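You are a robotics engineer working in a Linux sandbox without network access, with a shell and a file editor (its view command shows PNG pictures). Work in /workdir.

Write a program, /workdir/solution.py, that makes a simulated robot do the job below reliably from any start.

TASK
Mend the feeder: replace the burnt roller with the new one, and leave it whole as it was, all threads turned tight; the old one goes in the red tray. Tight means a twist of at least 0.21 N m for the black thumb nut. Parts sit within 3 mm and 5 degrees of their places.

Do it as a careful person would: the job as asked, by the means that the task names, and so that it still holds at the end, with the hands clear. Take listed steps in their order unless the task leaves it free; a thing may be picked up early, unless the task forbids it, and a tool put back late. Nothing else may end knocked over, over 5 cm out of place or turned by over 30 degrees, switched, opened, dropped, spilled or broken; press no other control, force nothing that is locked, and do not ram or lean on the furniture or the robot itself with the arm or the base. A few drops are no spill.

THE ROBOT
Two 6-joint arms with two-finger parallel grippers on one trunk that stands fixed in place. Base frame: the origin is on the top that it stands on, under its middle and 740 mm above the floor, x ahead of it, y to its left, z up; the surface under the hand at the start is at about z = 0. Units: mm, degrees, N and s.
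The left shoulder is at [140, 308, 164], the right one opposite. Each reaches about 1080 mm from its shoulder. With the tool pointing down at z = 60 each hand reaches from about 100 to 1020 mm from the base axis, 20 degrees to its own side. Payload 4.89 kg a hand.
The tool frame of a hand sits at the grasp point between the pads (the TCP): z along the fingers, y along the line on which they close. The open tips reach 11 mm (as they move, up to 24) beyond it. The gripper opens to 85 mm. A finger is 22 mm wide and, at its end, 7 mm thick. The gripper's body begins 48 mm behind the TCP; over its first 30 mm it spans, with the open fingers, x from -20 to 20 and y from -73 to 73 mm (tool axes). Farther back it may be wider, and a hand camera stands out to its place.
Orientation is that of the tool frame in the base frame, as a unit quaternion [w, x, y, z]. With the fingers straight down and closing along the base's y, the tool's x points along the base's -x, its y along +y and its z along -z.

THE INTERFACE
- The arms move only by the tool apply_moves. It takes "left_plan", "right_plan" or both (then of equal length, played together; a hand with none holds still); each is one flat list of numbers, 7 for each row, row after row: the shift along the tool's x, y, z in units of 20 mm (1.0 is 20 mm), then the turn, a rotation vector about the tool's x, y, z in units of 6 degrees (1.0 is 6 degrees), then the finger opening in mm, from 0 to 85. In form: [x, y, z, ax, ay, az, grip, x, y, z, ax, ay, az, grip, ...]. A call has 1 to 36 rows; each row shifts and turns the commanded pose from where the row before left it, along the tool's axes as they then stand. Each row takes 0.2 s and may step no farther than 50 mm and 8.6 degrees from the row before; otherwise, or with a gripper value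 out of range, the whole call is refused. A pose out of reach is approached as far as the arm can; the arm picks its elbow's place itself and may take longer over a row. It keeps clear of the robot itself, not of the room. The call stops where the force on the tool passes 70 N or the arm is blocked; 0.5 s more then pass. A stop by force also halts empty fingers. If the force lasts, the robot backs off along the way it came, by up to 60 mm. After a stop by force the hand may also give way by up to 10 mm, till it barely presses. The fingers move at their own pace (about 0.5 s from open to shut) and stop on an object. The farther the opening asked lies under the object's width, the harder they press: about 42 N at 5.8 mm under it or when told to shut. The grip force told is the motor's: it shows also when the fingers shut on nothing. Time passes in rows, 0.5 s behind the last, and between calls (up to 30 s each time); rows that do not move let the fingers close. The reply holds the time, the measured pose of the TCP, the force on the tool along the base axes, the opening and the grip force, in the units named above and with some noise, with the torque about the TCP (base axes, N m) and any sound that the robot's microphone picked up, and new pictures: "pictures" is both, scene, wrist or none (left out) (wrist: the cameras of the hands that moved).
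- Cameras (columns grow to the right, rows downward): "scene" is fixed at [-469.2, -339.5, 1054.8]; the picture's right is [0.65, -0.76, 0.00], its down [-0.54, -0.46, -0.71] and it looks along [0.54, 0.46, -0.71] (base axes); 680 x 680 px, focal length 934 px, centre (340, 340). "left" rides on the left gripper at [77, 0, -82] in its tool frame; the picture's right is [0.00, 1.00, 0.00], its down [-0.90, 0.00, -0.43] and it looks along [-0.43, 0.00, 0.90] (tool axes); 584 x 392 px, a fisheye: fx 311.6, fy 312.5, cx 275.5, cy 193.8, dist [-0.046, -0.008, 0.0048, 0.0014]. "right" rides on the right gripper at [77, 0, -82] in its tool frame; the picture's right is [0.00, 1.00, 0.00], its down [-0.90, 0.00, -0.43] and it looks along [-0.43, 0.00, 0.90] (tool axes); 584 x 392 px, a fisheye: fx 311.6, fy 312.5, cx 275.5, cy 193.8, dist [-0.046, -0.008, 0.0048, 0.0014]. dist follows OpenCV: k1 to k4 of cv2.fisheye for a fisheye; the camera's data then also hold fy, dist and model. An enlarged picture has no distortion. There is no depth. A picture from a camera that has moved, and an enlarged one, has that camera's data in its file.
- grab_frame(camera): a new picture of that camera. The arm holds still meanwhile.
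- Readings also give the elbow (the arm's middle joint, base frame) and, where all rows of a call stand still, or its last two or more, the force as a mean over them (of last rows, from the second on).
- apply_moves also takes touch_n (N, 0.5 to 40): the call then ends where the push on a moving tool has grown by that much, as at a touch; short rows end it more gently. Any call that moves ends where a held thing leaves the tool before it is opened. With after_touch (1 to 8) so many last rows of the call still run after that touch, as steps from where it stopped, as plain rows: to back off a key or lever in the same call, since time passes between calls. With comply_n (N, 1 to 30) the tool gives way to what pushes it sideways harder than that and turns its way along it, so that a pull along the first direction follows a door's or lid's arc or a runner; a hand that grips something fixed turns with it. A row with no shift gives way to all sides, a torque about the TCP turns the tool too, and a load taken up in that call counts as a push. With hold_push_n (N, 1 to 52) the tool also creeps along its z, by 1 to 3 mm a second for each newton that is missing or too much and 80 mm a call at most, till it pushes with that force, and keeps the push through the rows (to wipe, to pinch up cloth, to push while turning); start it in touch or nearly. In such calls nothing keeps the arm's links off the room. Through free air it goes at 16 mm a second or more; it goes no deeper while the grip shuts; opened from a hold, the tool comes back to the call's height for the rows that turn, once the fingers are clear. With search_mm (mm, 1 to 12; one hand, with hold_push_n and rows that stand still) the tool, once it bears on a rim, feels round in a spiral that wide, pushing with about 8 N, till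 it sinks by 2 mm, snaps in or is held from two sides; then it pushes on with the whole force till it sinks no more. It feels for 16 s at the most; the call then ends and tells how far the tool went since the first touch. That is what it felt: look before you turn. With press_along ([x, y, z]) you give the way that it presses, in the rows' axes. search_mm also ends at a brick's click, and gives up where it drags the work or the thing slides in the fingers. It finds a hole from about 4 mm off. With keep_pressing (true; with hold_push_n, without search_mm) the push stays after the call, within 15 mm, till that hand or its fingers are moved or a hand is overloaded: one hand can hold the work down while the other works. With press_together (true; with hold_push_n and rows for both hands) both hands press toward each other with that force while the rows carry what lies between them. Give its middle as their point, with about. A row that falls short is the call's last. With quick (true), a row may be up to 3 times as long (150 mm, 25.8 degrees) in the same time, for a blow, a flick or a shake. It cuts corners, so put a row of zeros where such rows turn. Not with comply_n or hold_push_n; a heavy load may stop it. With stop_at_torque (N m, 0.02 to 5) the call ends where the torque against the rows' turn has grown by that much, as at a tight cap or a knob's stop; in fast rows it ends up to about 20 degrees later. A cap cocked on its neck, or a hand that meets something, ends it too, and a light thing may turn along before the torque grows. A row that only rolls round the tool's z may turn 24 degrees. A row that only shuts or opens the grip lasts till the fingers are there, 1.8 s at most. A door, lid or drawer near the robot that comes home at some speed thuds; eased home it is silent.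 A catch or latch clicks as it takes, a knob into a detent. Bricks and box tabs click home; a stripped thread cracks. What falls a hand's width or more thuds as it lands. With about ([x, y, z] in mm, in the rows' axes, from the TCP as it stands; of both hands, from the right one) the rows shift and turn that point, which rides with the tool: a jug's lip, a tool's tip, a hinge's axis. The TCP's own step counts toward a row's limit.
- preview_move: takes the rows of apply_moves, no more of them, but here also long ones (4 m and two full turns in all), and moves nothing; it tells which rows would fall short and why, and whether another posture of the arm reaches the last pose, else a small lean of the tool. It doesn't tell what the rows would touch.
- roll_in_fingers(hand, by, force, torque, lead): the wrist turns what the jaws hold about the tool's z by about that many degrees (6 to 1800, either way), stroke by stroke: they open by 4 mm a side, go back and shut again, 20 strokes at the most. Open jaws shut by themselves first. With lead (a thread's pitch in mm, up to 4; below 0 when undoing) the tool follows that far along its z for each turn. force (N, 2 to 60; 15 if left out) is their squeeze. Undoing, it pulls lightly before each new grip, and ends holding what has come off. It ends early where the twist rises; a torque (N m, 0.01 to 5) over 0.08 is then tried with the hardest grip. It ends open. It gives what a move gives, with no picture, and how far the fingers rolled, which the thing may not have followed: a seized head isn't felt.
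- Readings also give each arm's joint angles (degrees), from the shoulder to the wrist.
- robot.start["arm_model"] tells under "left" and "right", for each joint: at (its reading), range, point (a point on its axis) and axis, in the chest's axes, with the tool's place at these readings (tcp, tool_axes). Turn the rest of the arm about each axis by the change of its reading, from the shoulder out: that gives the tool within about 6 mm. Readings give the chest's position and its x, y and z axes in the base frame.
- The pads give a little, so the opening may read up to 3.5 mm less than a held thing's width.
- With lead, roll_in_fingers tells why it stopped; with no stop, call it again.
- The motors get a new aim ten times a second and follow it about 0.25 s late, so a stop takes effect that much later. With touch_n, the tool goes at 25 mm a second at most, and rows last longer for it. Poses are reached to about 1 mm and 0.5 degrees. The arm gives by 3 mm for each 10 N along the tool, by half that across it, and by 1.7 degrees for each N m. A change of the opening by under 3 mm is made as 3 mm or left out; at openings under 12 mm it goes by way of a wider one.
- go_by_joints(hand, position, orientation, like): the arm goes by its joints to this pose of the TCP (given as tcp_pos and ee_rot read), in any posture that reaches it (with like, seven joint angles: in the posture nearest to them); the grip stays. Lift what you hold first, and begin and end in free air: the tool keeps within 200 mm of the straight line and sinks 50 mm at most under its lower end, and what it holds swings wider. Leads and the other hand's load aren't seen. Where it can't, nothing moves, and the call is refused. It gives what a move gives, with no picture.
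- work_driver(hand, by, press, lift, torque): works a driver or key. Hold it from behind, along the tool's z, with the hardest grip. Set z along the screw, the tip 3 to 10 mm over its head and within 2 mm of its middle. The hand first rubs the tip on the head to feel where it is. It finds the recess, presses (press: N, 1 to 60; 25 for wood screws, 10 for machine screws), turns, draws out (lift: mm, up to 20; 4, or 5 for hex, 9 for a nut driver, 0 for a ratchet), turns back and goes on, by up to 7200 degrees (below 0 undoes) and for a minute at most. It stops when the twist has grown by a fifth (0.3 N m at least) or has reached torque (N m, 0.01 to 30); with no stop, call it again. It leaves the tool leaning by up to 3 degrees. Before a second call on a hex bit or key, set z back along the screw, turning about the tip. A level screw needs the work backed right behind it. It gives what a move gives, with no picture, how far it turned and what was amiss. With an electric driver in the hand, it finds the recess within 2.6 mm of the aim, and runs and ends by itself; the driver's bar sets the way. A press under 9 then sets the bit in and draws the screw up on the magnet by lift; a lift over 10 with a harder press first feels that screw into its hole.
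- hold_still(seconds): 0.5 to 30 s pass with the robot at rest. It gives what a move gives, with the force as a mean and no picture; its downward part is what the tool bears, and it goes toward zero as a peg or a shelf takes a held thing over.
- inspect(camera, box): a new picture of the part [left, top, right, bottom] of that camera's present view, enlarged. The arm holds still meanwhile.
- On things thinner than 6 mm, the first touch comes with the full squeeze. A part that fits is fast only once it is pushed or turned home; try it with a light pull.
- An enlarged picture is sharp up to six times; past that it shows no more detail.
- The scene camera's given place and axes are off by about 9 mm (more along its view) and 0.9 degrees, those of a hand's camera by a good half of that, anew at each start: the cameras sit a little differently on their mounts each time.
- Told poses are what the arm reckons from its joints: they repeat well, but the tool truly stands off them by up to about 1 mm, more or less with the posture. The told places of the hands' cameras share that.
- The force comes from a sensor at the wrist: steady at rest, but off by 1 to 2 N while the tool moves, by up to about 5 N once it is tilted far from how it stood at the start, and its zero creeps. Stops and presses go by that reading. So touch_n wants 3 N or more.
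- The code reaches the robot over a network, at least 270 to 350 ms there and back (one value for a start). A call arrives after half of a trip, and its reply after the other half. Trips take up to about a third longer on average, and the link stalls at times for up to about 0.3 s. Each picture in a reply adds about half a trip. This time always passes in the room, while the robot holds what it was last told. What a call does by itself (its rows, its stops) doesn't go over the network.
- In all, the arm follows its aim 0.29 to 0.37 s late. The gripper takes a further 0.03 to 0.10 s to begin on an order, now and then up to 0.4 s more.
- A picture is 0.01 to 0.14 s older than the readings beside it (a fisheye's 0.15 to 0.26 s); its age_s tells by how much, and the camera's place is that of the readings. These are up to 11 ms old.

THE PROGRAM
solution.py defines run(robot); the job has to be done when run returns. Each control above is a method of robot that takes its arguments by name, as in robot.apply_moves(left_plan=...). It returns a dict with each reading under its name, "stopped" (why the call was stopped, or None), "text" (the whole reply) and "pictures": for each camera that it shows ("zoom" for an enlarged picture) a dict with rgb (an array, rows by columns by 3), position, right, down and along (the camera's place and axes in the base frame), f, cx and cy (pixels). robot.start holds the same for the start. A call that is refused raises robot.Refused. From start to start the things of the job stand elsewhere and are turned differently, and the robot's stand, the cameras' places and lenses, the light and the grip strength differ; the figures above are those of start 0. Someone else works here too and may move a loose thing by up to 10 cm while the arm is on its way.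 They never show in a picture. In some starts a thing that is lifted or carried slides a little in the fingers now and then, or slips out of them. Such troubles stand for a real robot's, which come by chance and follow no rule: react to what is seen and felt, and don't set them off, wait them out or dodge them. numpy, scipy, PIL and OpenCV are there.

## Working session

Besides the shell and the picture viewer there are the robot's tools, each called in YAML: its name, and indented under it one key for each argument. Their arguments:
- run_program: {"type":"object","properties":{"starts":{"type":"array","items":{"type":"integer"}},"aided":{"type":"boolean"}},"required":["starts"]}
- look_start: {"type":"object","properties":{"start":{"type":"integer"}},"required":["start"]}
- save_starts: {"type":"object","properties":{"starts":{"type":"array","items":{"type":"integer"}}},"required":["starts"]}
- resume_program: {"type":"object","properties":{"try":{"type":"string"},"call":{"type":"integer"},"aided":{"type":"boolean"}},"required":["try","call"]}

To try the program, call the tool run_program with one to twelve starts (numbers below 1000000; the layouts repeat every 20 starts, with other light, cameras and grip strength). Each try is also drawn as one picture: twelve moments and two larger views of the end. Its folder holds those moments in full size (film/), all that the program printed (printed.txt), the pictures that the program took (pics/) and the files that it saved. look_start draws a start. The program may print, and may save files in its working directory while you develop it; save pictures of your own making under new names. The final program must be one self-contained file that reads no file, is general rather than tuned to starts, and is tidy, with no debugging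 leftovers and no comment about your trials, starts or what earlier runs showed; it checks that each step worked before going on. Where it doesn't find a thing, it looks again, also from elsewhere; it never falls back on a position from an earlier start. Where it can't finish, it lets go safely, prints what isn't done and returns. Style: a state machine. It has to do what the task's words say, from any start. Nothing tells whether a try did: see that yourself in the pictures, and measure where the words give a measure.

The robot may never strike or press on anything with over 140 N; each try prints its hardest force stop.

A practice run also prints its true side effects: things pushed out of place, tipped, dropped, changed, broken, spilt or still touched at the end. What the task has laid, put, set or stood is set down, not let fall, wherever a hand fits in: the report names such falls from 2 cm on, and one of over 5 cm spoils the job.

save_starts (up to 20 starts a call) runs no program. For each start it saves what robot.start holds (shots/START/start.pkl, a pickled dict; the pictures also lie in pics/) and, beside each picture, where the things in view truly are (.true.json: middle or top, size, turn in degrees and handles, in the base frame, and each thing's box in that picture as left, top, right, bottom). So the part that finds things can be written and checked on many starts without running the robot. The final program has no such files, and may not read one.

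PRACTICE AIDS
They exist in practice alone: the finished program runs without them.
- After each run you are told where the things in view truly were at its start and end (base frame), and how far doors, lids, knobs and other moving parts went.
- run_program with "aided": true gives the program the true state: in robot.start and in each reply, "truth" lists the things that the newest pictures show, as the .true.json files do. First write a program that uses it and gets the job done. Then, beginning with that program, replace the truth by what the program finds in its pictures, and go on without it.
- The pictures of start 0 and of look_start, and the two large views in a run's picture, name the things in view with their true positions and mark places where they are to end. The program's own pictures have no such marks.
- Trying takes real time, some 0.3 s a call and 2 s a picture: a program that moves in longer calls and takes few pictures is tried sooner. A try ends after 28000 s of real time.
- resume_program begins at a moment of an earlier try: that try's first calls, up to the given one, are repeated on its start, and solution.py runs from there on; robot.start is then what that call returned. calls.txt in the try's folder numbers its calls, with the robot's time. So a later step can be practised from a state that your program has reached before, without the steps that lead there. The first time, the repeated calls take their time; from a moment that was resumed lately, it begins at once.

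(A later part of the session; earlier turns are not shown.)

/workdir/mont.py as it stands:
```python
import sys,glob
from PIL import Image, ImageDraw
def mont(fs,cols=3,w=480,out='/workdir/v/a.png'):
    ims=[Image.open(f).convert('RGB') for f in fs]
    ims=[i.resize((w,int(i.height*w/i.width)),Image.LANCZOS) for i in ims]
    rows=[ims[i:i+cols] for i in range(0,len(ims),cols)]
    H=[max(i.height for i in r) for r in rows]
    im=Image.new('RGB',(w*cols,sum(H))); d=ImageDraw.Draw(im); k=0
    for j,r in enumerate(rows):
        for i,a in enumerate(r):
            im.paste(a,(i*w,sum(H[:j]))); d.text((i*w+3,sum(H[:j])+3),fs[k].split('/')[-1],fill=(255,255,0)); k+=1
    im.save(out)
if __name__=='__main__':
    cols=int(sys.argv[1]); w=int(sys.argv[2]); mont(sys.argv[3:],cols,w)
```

```bash
cd /workdir && sed -n 1286,1705p solution.py
```

```text
    def mount(self):
        """Lowers a part over its pins until it sits."""
        hand, part = self.hand, self.hand.load
        if lean_of(hand.grip) < 177:
            return State.PARK
        height = OVER_FEEDER - part.home[2, 3]
        if part.kind is NUT:
            self.go_above_nut(part, 1, height)
            part.home = part.home @ turn(z=heading(hand.aim @ hand.grip) - heading(part.home))
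        seat = part.home @ inverse(hand.grip)
        if not hand.travel(raised(seat, height), [seat]):
            raise Setback("there is no way to the feeder")
        self.free_twist = hand.twist
        if not self.hurried and self.has_slid():
            print(f"The {part.kind.name} has slid in the fingers; taking it anew.")
            return State.PARK
        self.thread_on(part, seat)
        if part.kind in (NUT, CAP):
            part.place, part.pose, hand.load = Place.FEEDER, part.home, None
        else:
            self.leave(part)
        return State.NEXT

    def press(self):
        """Pushes a cap home."""
        hand, cap = self.hand, self.part
        seat = grasp_on(CAP, cap.home)
        if abs(hand.gap - CAP.width) > 2:
            self.go_down_on(self.reach_for(cap), CAP.opening)
            self.close_on(cap)
        hand.move(raised(hand.aim, -22), 1, touch_n=33)
        left = hand.pose[2, 3] - seat[2, 3]
        if left > 1.5:
            raise Setback(f"the cap stays {left:.1f} mm too high")
        self.leave(cap)
        cap.fast = True
        return State.NEXT

    def tighten(self):
        """Runs a nut down its thread, slowly for the last of it, and turns it tight by the measured twist."""
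        hand, nut = self.hand, self.part
        seat = grasp_on(NUT, nut.home)
        if abs(hand.gap - NUT.width) > 2:
            self.go_above_nut(nut, 1)
            self.free_twist = hand.twist
            self.go_down_on(at_height(hand.aim, seat[2, 3] + 0.5), NUT_OPENING)
            self.close_on(nut)
        left = self.stroke
        for _ in range(math.ceil(12 * 360 / self.stroke)):
            start = hand.aim
            far = start[2, 3] - PITCH * left / 360 > seat[2, 3] + 0.8
            poses = [at_height(pose, max(pose[2, 3], seat[2, 3]))
                     for pose in helix(start, left, PITCH, 22.5 if far else 5)]
            if hand.play(poses, stop_at_torque=0.1) or hand.twist - self.free_twist > 0.1:
                left -= (heading(start) - heading(hand.aim) + 10) % 360 - 10
                left -= self.turn_tight(left)
                if (twist := hand.twist - self.free_twist) > TIGHT:
                    print(f"Tightened a thumb nut to {twist:.2f} N m.")
                    self.leave(nut)
                    nut.fast = True
                    return State.NEXT
            else:
                left = 0
            back = 45 * math.floor((self.stroke - left) / 45 + 0.01)
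            self.grip_anew(shift(*(seat - hand.aim)[:2, 3]) @ hand.aim, -back)
            left += back
        raise Setback("the thumb nut does not get tight")

    def check(self):
        """Looks the finished work over; a part that is not seen in its place is done once more."""
        hand = self.hand
        hand.set_opening(85)
        while self.unchecked:
            part = self.unchecked.pop()
            tools = [grasp_on(part.kind, raised(part.pose, 40), yaw) for yaw in range(0, 360, 45)]
            hand.go_above(hand.ranked(tools, obstacles=hand.surroundings([self.feeder])))
            if not self.confirm(part, 2.5 if part.place is Place.FEEDER else 12):
                self.steps.append((part, part.place))
                part.place, part.fast = Place.LOST, False
                return State.NEXT
        hand.travel(at_height(hand.aim, 300))
        print("The feeder is mended.")
        return State.DONE

    def recover(self):
        """Brings the hand back into free air, with its load if it still has it."""
        hand, part = self.hand, self.hand.load
        if hand.has_lost_load():
            part.place, part.pose, hand.load = Place.LOST, levelled(hand.pose @ hand.grip), None
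        elif not part and hand.opening < hand.gap - 3:
            hand.set_opening(hand.gap + 10)
        hand.move(hover(hand.aim, max(0.0, 185 - hand.aim[2, 3])), 5, touch_n=30)
        return State.PARK if hand.load else self.resume

    def give_up(self):
        """Lets go safely and tells what is left."""
        for last_act in (self.recover, lambda: self.hand.load and self.park(),
                         lambda: self.hand.travel(at_height(self.hand.aim, 300))):
            try:
                last_act()
            except self.troubles as trouble:
                print(f"While letting go: {trouble}.")
        for part, goal in self.steps:
            print(f"Not done: the {part.kind.name} {goal.value}.")
        return State.DONE

    # Finding things

    def place_feeder(self, guard):
        self.feeder.pose = at_height(guard, 0)
        seats = [(self.guard, 0, 88), (self.bar, 0, 78), (self.nuts[0], -STUD, 91), (self.nuts[1], STUD, 91),
                 (self.caps[0], -SHAFT, 88), (self.caps[1], SHAFT, 88)]
        for part, u, z in seats:
            part.pose = part.home = self.feeder.pose @ shift(u, 0, z)

    def match_guard(self, guard, views):
        """Fits the feeder's place and the camera's seat together; tells whether the pictures agree."""
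        self.hand.lens.mount = np.eye(4)
        for reaches, mount_doubt in (((14, 11, 8, 5), (6, 6, 6, 0.7, 0.7, 0.7)),
                                     ((3, 2, 1.2, 0.8), (3, 3, 3, 0.5, 0.5, 0.5))):
            self.place_feeder(guard)
            guard, support = fit(GUARD, guard, views, (10, 10, 0, 0, 0, 5), reaches,
                                 self.blockers(self.guard), mount_doubt)
        self.place_feeder(guard)
        return support > 0.5

    def place_wall(self, stances):
        """Takes the room to end just behind the farthest that has been seen bare or an arm has been."""
        back = inverse(self.feeder.pose)
        arms = carried(back, np.vstack([arm_balls(stance) for stance in stances if stance]))
        top = apply(back, self.table.cells[self.table.room_at(self.table.cells) > 20])
        self.wall.pose = self.feeder.pose @ shift(y=np.append(top[:, 1], arms[:, 1] + arms[:, 3]).max() + 5)

    def rest(self, hand):
        """Moves an arm high up over the table, far from the feeder."""
        def merit(rest):
            return min(self.table.room_at(rest[:3, 3]), 120) + min(apart(rest, self.feeder.pose), 600)

        obstacles = hand.surroundings()
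        rests = [upright_tool(hand.side, base_of(hand.side) @ turn(z=azimuth) @ shift(radius, 0, 560), 0)
                 for azimuth in range(-90, 91, 5) for radius in (290, 340, 400)]
        rests = sorted((rest for rest in rests if hand.clearance(rest, obstacles) > 3), key=merit, reverse=True)
        if not any(hand.travel(rest) for rest in rests[:8]):
            raise Setback("the idle arm cannot get out of the way")

    def look_round(self, hand):
        self.views.append(hand.look())
        self.table.add(self.views[-1])

    def blockers(self, thing, same=None):
        """The solids that may hide some of a thing."""
        solids = self.hand.load.kind.at(self.hand.pose @ self.hand.grip) if self.hand.load else []
        others = [other for other in self.things if other not in (thing, same) and other.pose is not None]
        if thing.place is not Place.FEEDER:
            return solids + [solid for other in others for solid in other.solids()
                             if other.place is Place.TABLE and (thing.place, other) != (Place.TRAY, self.tray)]
        top = thing.pose[2, 3] + (3 if thing is self.guard else thing.kind.height)
        pins = [drum(5, (top, z), (side * u, 0), 12) for side in (-1, 1)
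                for u, z in ((STUD, STUD_TOP), (SHAFT, SHAFT_TOP))
                if z > top and not (thing is self.guard and u == SHAFT)]
        return ([apply(self.feeder.pose, pin) for pin in pins]
                + [solid for other in others for solid in other.solids()
                   if other.place is Place.FEEDER and other.pose[2, 3] >= thing.pose[2, 3]
                   and (other.kind is NUT or other.kind is thing.kind)])

    def confirm(self, thing, doubt):
        """Takes a close look at a thing and corrects its pose; False if it is not there."""
        view = self.hand.zoom(thing.solids(), doubt + 4)
        pose, support = fit_standing(thing.kind, thing.pose, view, self.blockers(thing), doubt)
        if support > 0.5:
            thing.pose = pose
        return support > 0.5

    def is_still_there(self, part):
        view = self.hand.zoom(part.solids(), 6)
        return fit(part.kind, part.pose, [view], (1.5, 1.5, 0, 0, 0, 1), (2.5, 2.5), self.blockers(part))[1] > 0.6

    def sits_on_pins(self, part):
        """Looks whether a part is at its home, or held up a little over it, and corrects its pose."""
        hand, seated = self.hand, Thing(part.kind, Place.FEEDER)
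        seated.pose = part.home
        if apart(hand.aim, part.home) > 5 or hand.aim[2, 3] > part.home[2, 3] + 160:
            tools = [grasp_on(part.kind, raised(part.home, 10), yaw) for yaw in (0, 180)]
            hand.go_above(hand.ranked(tools, obstacles=hand.surroundings([self.feeder])))
        view = hand.zoom(seated.solids(), 14)
        doubt = (0.4, 0.4, 4, 0, 0, 10 if part.kind.period else 0)
        yaws = (0, 15, 30) if part.kind is NUT else (0,)
        seeds = [raised(part.home, z) @ turn(z=yaw) for z in (0, 6) for yaw in yaws]
        pose, support = max((fit(part.kind, seed, [view], doubt, (3, 2, 1.5, 1, 0.7), self.blockers(seated, part))
                             for seed in seeds), key=lambda result: result[1])
        if support > 0.5:
            part.pose = pose
        return support > 0.5

    def spot(self, thing, views):
        """Looks for a thing standing on the table in wide views, and corrects its pose."""
        matches = (match for view in views for match in find(thing.kind, view, self.blockers(thing)))
        pose = best_of((score, pose) for score, pose in matches if beside_robot(pose))
        if pose is not None:
            if thing.pose is not None and thing.kind.long and abs(wrap(heading(pose) - heading(thing.pose))) > 90:
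                pose = pose @ turn(z=180)
            thing.pose = pose
        return pose is not None

    def wide_views(self, near):
        """Pictures from high up: first round a place, if one is given, then all round the feeder."""
        hand, feeder = self.hand, self.feeder.pose
        places = [] if near is None else [shift(*feeder[:3, 1] * v) @ near for v in (0, 120, -120)]
        places += [feeder @ shift(u, v) for u in (0, 250, -250, 480, -480) for v in (-150, 120)]
        for place in places:
            tools = [shift(*place[:2, 3], 230) @ turn(z=yaw) @ DOWN @ turn(y=tilt)
                     for yaw in range(0, 360, 45) for tilt in (15, -10)]
            if any(hand.travel(hover(tool)) for tool in hand.ranked(tools)[:2]):
                yield hand.look()

    def search(self, thing):
        if not any(self.spot(thing, [view]) for view in self.wide_views(thing.pose)):
            raise Setback(f"the {thing.kind.name} is nowhere to be seen")

    def track_down(self, part):
        """Tries every place where a lost part seems to lie, from ever wider looks."""
        def found_at(guess):
            if any(differences(guess, other)[0] < 12 for other in tried):
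                return False
            tried.append(guess)
            return self.examine(part, guess)

        fell, views, tried = levelled(part.pose), [], []
        for view in self.wide_views(fell):
            views.append(view)
            standing = self.spot(part, [view])
            if standing and found_at(part.pose):
                return True
            if len(views) in (3, 5) and any(map(found_at, self.landing_places(part, fell, views))):
                return True
            if standing and self.hurried:
                part.place = Place.TABLE
                return True
        part.pose = fell
        return bool(views) and not part.kind.long and any(map(found_at, self.rolling_places(part, views)))

    def landing_places(self, part, fell, views):
        """Where a part may have come to lie near its fall, on the table or on the feeder."""
        kind = part.kind
        if kind.long:
            return [at_height(fell, STUD_TOP)]
        grid = block(*[np.arange(-320, 321, 4)] * 2, (0,)) + fell[:3, 3]
        u, v, _ = np.abs(apply(inverse(self.feeder.pose), grid)).T
        ledges = ((125, 55, PLATE_TOP), (108, 24, 90), (46, 24, 112))
        points = np.vstack([grid + (0, 0, (kind.width + kind.height) / 4)]
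                           + [grid[(u < a) & (v < b)] + (0, 0, z + kind.height / 2) for a, b, z in ledges])
        odds = 1 / (1 + np.hypot(*(points - fell[:3, 3])[:, :2].T) / np.where(points[:, 2] > 24, 80, 500))
        return itertools.islice(self.likeliest(part, points, odds, views), 4)

    def rolling_places(self, part, views):
        """Where on the whole table a round part may have rolled to."""
        seen = Table()
        for view in self.views + views:
            seen.add(view)
        cells = seen.cells[seen.room_at(seen.cells) > 0]
        points = (cells[:, None] + block((-2.5, 2.5), (-2.5, 2.5), (part.kind.width / 2,))).reshape(-1, 3)
        return itertools.islice(self.likeliest(part, points, ramp(seen.room_at(points), -30, 30), views), 6)

    def likeliest(self, part, points, odds, views):
        """Those of the points where the views show something like the part, the best first."""
        kind, obstacles = part.kind, self.in_detail(part) + [foot_of(self.hand.side)]
        free = distances(np.pad(points, ((0, 0), (0, 1))), obstacles) > 0.35 * min(kind.width, kind.height)
        points, odds = points[free], odds[free]
        looks = [np.concatenate([stands_out(kind, view, some) for some in np.array_split(points, 8)])
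                 for view in views]
        score = odds * np.sort(looks, axis=0)[-2:].mean(0)
        while score.max() > 0.02:
            best = points[score.argmax()]
            yield shift(*best) @ inverse(kind.middle)
            score[np.linalg.norm(points - best, axis=1) < kind.width] = 0

    def in_detail(self, part):
        """What stands round a stray part, with the feeder piece by piece."""
        feeder = self.feeder.pose
        pins = [(side * u, radius, top) for side in (-1, 1)
                for u, radius, top in ((STUD, 8, 78), (STUD, 4, STUD_TOP), (SHAFT, 5, SHAFT_TOP))]
        pins += [(u, radius, top) for u in (-SHAFT, SHAFT) for radius, top in ((21.5, 66), (12, 78))
                 if self.old.home is None or apart(feeder @ shift(u), self.old.home) > SHAFT]
        mounted = [thing for thing in self.things if thing.place is Place.FEEDER and thing.pose is not None]
        return (self.hand.surroundings([self.feeder, part]) + obstacles_of(self.feeder)[:1]
                + [rod(*apply(feeder, [(u, 0, 0), (u, 0, top)]), radius) for u, radius, top in pins]
                + [obstacle for thing in mounted for obstacle in obstacles_of(thing)])

    def examine(self, part, guess):
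        """Looks closely from two sides at how a part lies; False if it is not there."""
        hand, kind, obstacles = self.hand, part.kind, self.in_detail(part)
        middle, views = (guess @ kind.middle)[:3, 3], []
        for tilt in (0, -20, 35, -35, 50):
            tools = [shift(*middle) @ turn(z=yaw) @ DOWN @ turn(y=tilt) @ shift(z=-150) for yaw in range(0, 360, 30)]
            for tool in hand.ranked(tools):
                eye = hand.camera.moved(tool).pose[:3, 3]
                if (len(views) < 2 and all(np.linalg.norm(eye - view.pose[:3, 3]) > 120 for view in views)
                        and distances(beads(eye, middle, kind.width / 3, 20)[:-2], obstacles).min() > 0
                        and hand.travel(tool)):
                    views.append(hand.zoom([middle + kind.length / 2 * block((-1, 1), (-1, 1), (0,))], 16))
        pose, support = fit_fallen(kind, guess, views) if len(views) == 2 else (None, 0)
        if support <= 0.5 or not beside_robot(pose @ kind.middle):
            return False
        standing = lean_of(pose) < 22 and abs((pose @ kind.middle)[2, 3] - kind.height / 2) < 3.5
        part.place, part.pose = (Place.TABLE, levelled(pose)) if standing else (Place.AWKWARD, pose)
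        return True

    def has_slid(self):
        """Looks whether the load still sits in the fingers as it was taken."""
        hand, kind = self.hand, self.hand.load.kind
        held = hand.pose @ hand.grip
        doubt = (4, 0.5, 4, 0.5, 6, 10 if kind is NUT else 0.5)
        twins = [solid for thing in self.things if thing.kind is kind and thing.place is Place.FEEDER
                 for solid in thing.solids()]
        pose, support = fit(kind, held, [hand.zoom(kind.at(held), 6)], doubt, (5, 3, 1.5, 1, 0.7), twins)
        step = step_between(held, pose)
        return support < 0.4 or np.hypot(step[0], step[2]) > 2.4 or abs(step[4]) > 3.5

    # Taking things

    def grasps(self, part):
        """The clear ways to take a part, by tilt; a long one is always taken the same way round."""
        hand, kind = self.hand, part.kind
        mounted = part.place is Place.FEEDER
        yaws = range(0, 360, 180 if mounted or kind.long else kind.period or 15)
        if kind.long and not mounted:
            yaws = [0]
        for tilt in [0] if mounted else part.tilts or (0, -10, 10, -20, 20, -30, 30, -40):
            yield from hand.ranked([grasp_on(kind, part.pose, yaw, tilt) for yaw in yaws], kind.opening,
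                                   hand.surroundings([part, self.feeder] if mounted else [part]))[:3]

    def odd_grasps(self, part):
        """The clear ways to take a part that lies anyhow; first those that can set it upright."""
        kind, lean, obstacles = part.kind, math.radians(lean_of(part.pose)), self.in_detail(part)
        depth = (kind.height * abs(math.cos(lean)) + kind.width * math.sin(lean)) / 2
        middle, axis = part.pose @ kind.middle, heading(part.pose @ turn(y=90))
        if kind.long or math.sin(lean) < 0.35:
            holds = [(middle @ shift(along), heading(middle) + np.arange(0, 360, kind.period or 30), kind.width)
                     for along in {GUARD: (0, -35, 35), BAR: (0, -35, 35, -70, 70)}.get(kind, (0,))]
        else:
            holds = [(middle, (axis, axis + 180), kind.width)]
            if math.sin(lean) > 0.95:
                holds += [(shift(*apply(turn(z=axis), (0, aside, 0))) @ middle, (axis - 90, axis + 90), kind.height)
                          for aside in kind.width * np.array([0, -0.2, 0.2])]
        choices = []
        for rank, (spot, yaws, width) in enumerate(holds):
            foot = shift(*spot[:3, 3]) @ shift(z=-depth)
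            for tilt in range(-40, 51, 10):
                tools = [grasp_on(kind, foot, yaw, tilt, depth / 2) for yaw in yaws]
                for tool in self.hand.ranked(tools, width + TIGHT_FIT, obstacles)[:4]:
                    if (rest := resting_pose(kind, inverse(tool) @ facing(part, tool))) is not None:
                        choices.append((3 * lean_of(rest) + abs(tilt) + 10 * rank, tool))
        return [tool for _, tool in sorted(choices, key=lambda choice: choice[0])]

    def make_room(self, part):
        """Puts in a step that moves a parked part out of this one's way, if there is one not yet moved."""
        balls = carried(part.pose, load_balls(part.kind))
        for other in self.movable:
            if other.place is Place.TABLE and distances(balls, obstacles_of(other)).min() < 35:
                self.movable.remove(other)
                self.steps.insert(0, (other, Place.TABLE))
                other.place = part.place = Place.AWKWARD
                return True
        return False

    def shove(self, part):
        """Slides a part out into the open with the shut fingers, if there is room for that."""
        hand, corners = self.hand, np.vstack(part.solids())
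        hand.set_opening(0)
        obstacles = self.in_detail(part) + [foot_of(hand.side)]
        for way, push in self.ways_out(part, obstacles):
            local = apply(inverse(way), corners)
            behind = way @ shift(local[local[:, 2] > 6, 0].min() - 22, 0, tip_reach(0) + 5.5)
            tools = [behind @ turn(z=yaw) @ DOWN @ turn(y=tilt) for yaw in range(0, 360, 45) for tilt in (0, -12, 12)]
            tools = [tool for tool in hand.ranked(tools, obstacles=obstacles)
                     if all(hand.clearance(pose, obstacles) > 0 for pose in line(tool, push @ tool))]
            if (tool := hand.go_above(tools[:4], 130)) is not None:
                self.go_down_on(tool, 0)
                hand.move(push @ tool, 5, touch_n=12)
                part.pose = push @ part.pose
                return

    def ways_out(self, part, obstacles):
        """The clear ways to slide a part on the table or the feeder's plate, those that end roomiest first."""
        kind, bottom, ways = part.kind, np.vstack(part.solids())[:, 2].min(), []
        if bottom > PLATE_TOP + 6:
            return []
        middle = raised(levelled(part.pose @ kind.middle), PLATE_TOP if bottom > PLATE_TOP - 6 else 0)
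        for yaw in range(0, 360, 180 if kind.long else 15):
            way = middle @ turn(z=yaw)
            push = shift(*way[:3, 0] * (140 if kind.long else 90))
            rooms = [distances(carried(pose, load_balls(kind)), obstacles).min()
                     for pose in [part.pose, *line(part.pose, push @ part.pose, 15)]]
            if min(rooms) > min(rooms[0], 0) - 4:
                ways.append((min(rooms[-1], 60) + min(self.table.room_at((push @ way)[:3, 3]), 60), way, push))
        return [(way, push) for _, way, push in sorted(ways, key=lambda way: -way[0])]

    def reach_for(self, part):
        """Hovers over a part, following it if it has been moved, and returns the pose to take it in."""
        hand = self.hand
        hand.set_opening(part.kind.opening)
        for _ in range(5):
            grasp = hand.go_above(self.grasps(part))
            if grasp is None:
                if part.place is not Place.FEEDER:
                    part.place = Place.AWKWARD if self.examine(part, part.pose) else Place.LOST
                raise Setback(f"the {part.kind.name} cannot be taken in the usual way")
            part.pose = before = part.pose @ turn(z=heading(grasp) - heading(part.pose))
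            if self.confirm(part, 2.5 if part.place is Place.FEEDER else 12):
                grasp = part.pose @ inverse(before) @ grasp
                if apart(before, part.pose) < 6 and posture(hand.side, grasp):
                    return grasp
            elif part.place is Place.FEEDER:
                raise Setback(f"the {part.kind.name} is not on the feeder")
            else:
                break
        part.place = Place.LOST
        raise Setback(f"the {part.kind.name} is not where it was seen")
```

View /workdir/runs/038_start1004/film.png

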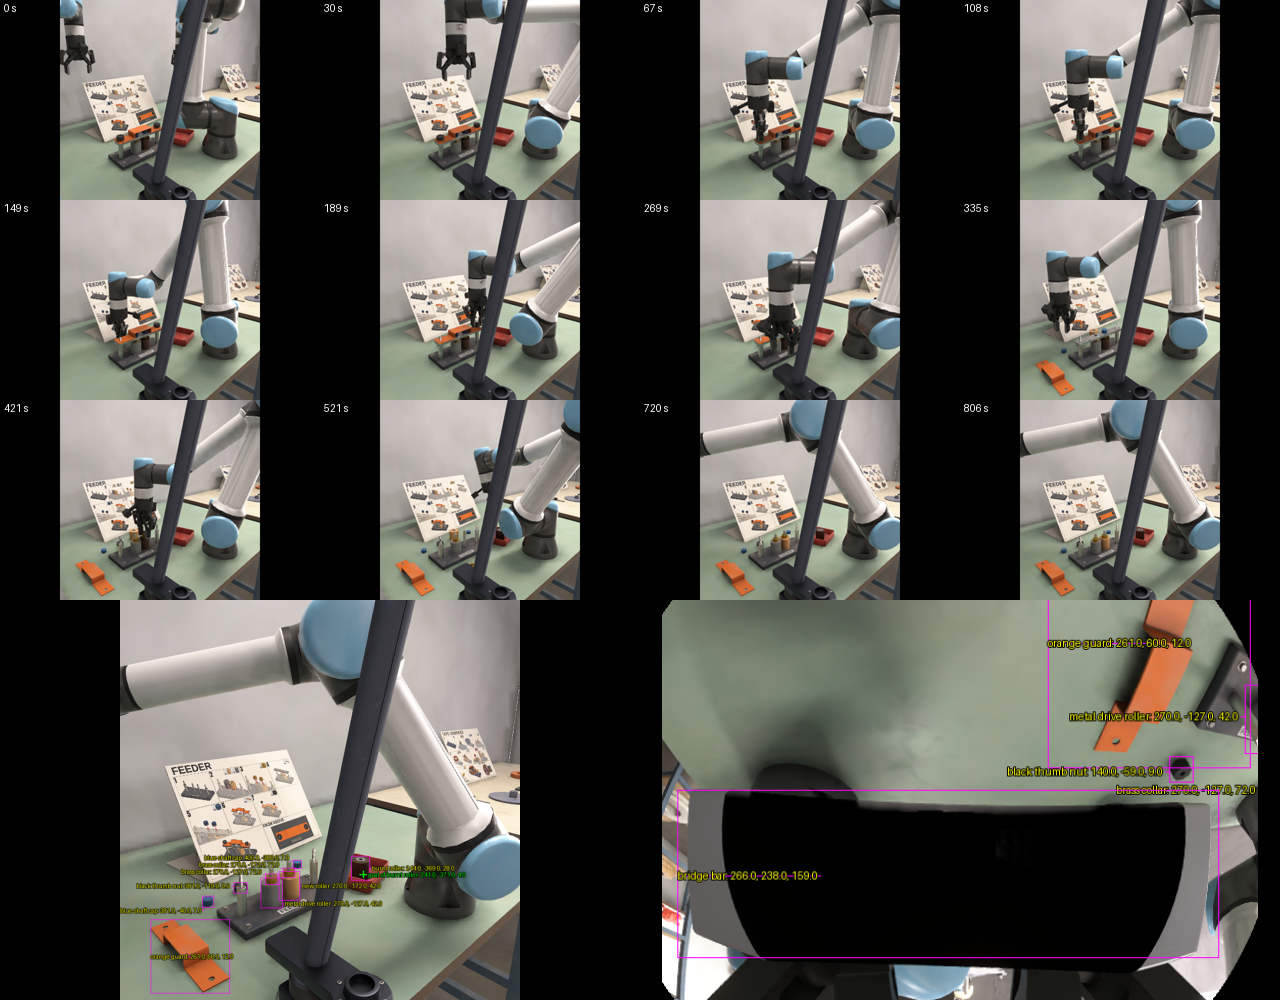

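View /workdir/runs/038_start1018/film.png

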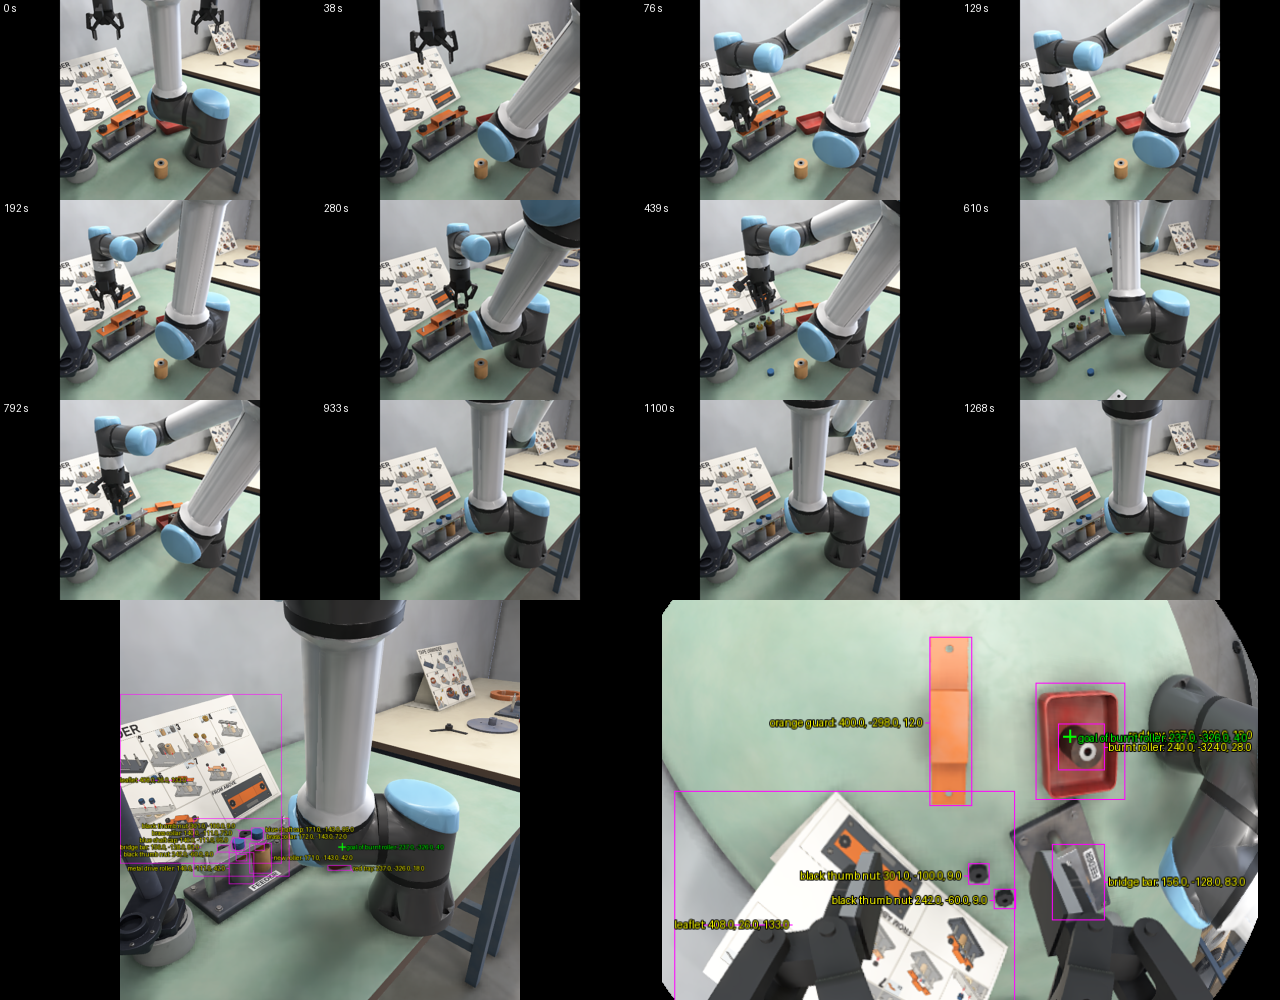

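```bash
cd /workdir && ls runs/038_start1018/pics/*.png | wc -l; ls runs/038_start1018/pics/*.png | tail -48 | xargs -n1 basename | tr '\n' ' '; echo; python3 mont.py 5 380 $(ls runs/038_start1018/pics/*.png | tail -20); cp v/a.png v/b.png; ls runs/038_start1004/pics/*.png | tail -20 | xargs -n1 basename | tr '\n' ' '; python3 mont.py 5 380 $(ls runs/038_start1004/pics/*.png | tail -15); tail -45 runs/038_start1004/calls.txt | tr '\n' ';'
```

```text
133
450_zoom.png 455_right.png 458_zoom.png 461_zoom.png 465_zoom.png 470_right.png 473_zoom.png 476_zoom.png 481_zoom.png 486_right.png 489_right.png 492_right.png 495_zoom.png 498_zoom.png 501_right.png 504_zoom.png 508_zoom.png 512_zoom.png 517_right.png 520_zoom.png 523_zoom.png 527_zoom.png 532_right.png 535_zoom.png 539_zoom.png 543_zoom.png 548_right.png 551_zoom.png 554_zoom.png 558_zoom.png 563_right.png 566_zoom.png 569_zoom.png 574_zoom.png 579_right.png 582_right.png 585_right.png 588_zoom.png 591_zoom.png 595_zoom.png 600_right.png 603_zoom.png 607_zoom.png 611_zoom.png 616_right.png 619_zoom.png 622_zoom.png 626_zoom.png 
240_zoom.png 245_zoom.png 248_zoom.png 253_zoom.png 260_zoom.png 264_zoom.png 267_zoom.png 272_zoom.png 278_zoom.png 282_zoom.png 285_zoom.png 291_zoom.png 296_right.png 299_zoom.png 302_zoom.png 305_right.png 309_zoom.png 312_zoom.png 316_zoom.png 319_zoom.png 265 645.7 s inspect;266 646.4 s preview_move;267 649.7 s apply_moves;268 650.1 s inspect;269 652.7 s apply_moves;270 653.5 s preview_move;271 655.4 s apply_moves;272 655.8 s inspect;273 656.4 s preview_move;274 659.7 s apply_moves;275 660.1 s inspect;276 664.3 s apply_moves;277 665.7 s apply_moves;278 667.1 s preview_move;279 669.9 s apply_moves;280 671.7 s apply_moves;281 675.9 s apply_moves;282 677.2 s apply_moves;283 679.5 s apply_moves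;284 681.8 s apply_moves;285 688.6 s apply_moves;286 693.7 s apply_moves;287 699.0 s apply_moves;288 704.2 s apply_moves;289 709.5 s apply_moves;290 714.5 s apply_moves;291 719.6 s apply_moves;292 724.9 s apply_moves;293 730.3 s apply_moves;294 735.3 s apply_moves;295 740.6 s apply_moves;296 745.7 s apply_moves;297 750.7 s apply_moves;298 755.7 s apply_moves;299 760.8 s apply_moves;300 765.9 s apply_moves;301 770.6 s apply_moves;302 775.8 s apply_moves;303 780.6 s apply_moves;304 785.2 s apply_moves;305 790.2 s apply_moves;306 794.8 s apply_moves;307 799.5 s apply_moves;308 805.0 s apply_moves;309 806.2 s apply_moves;
```

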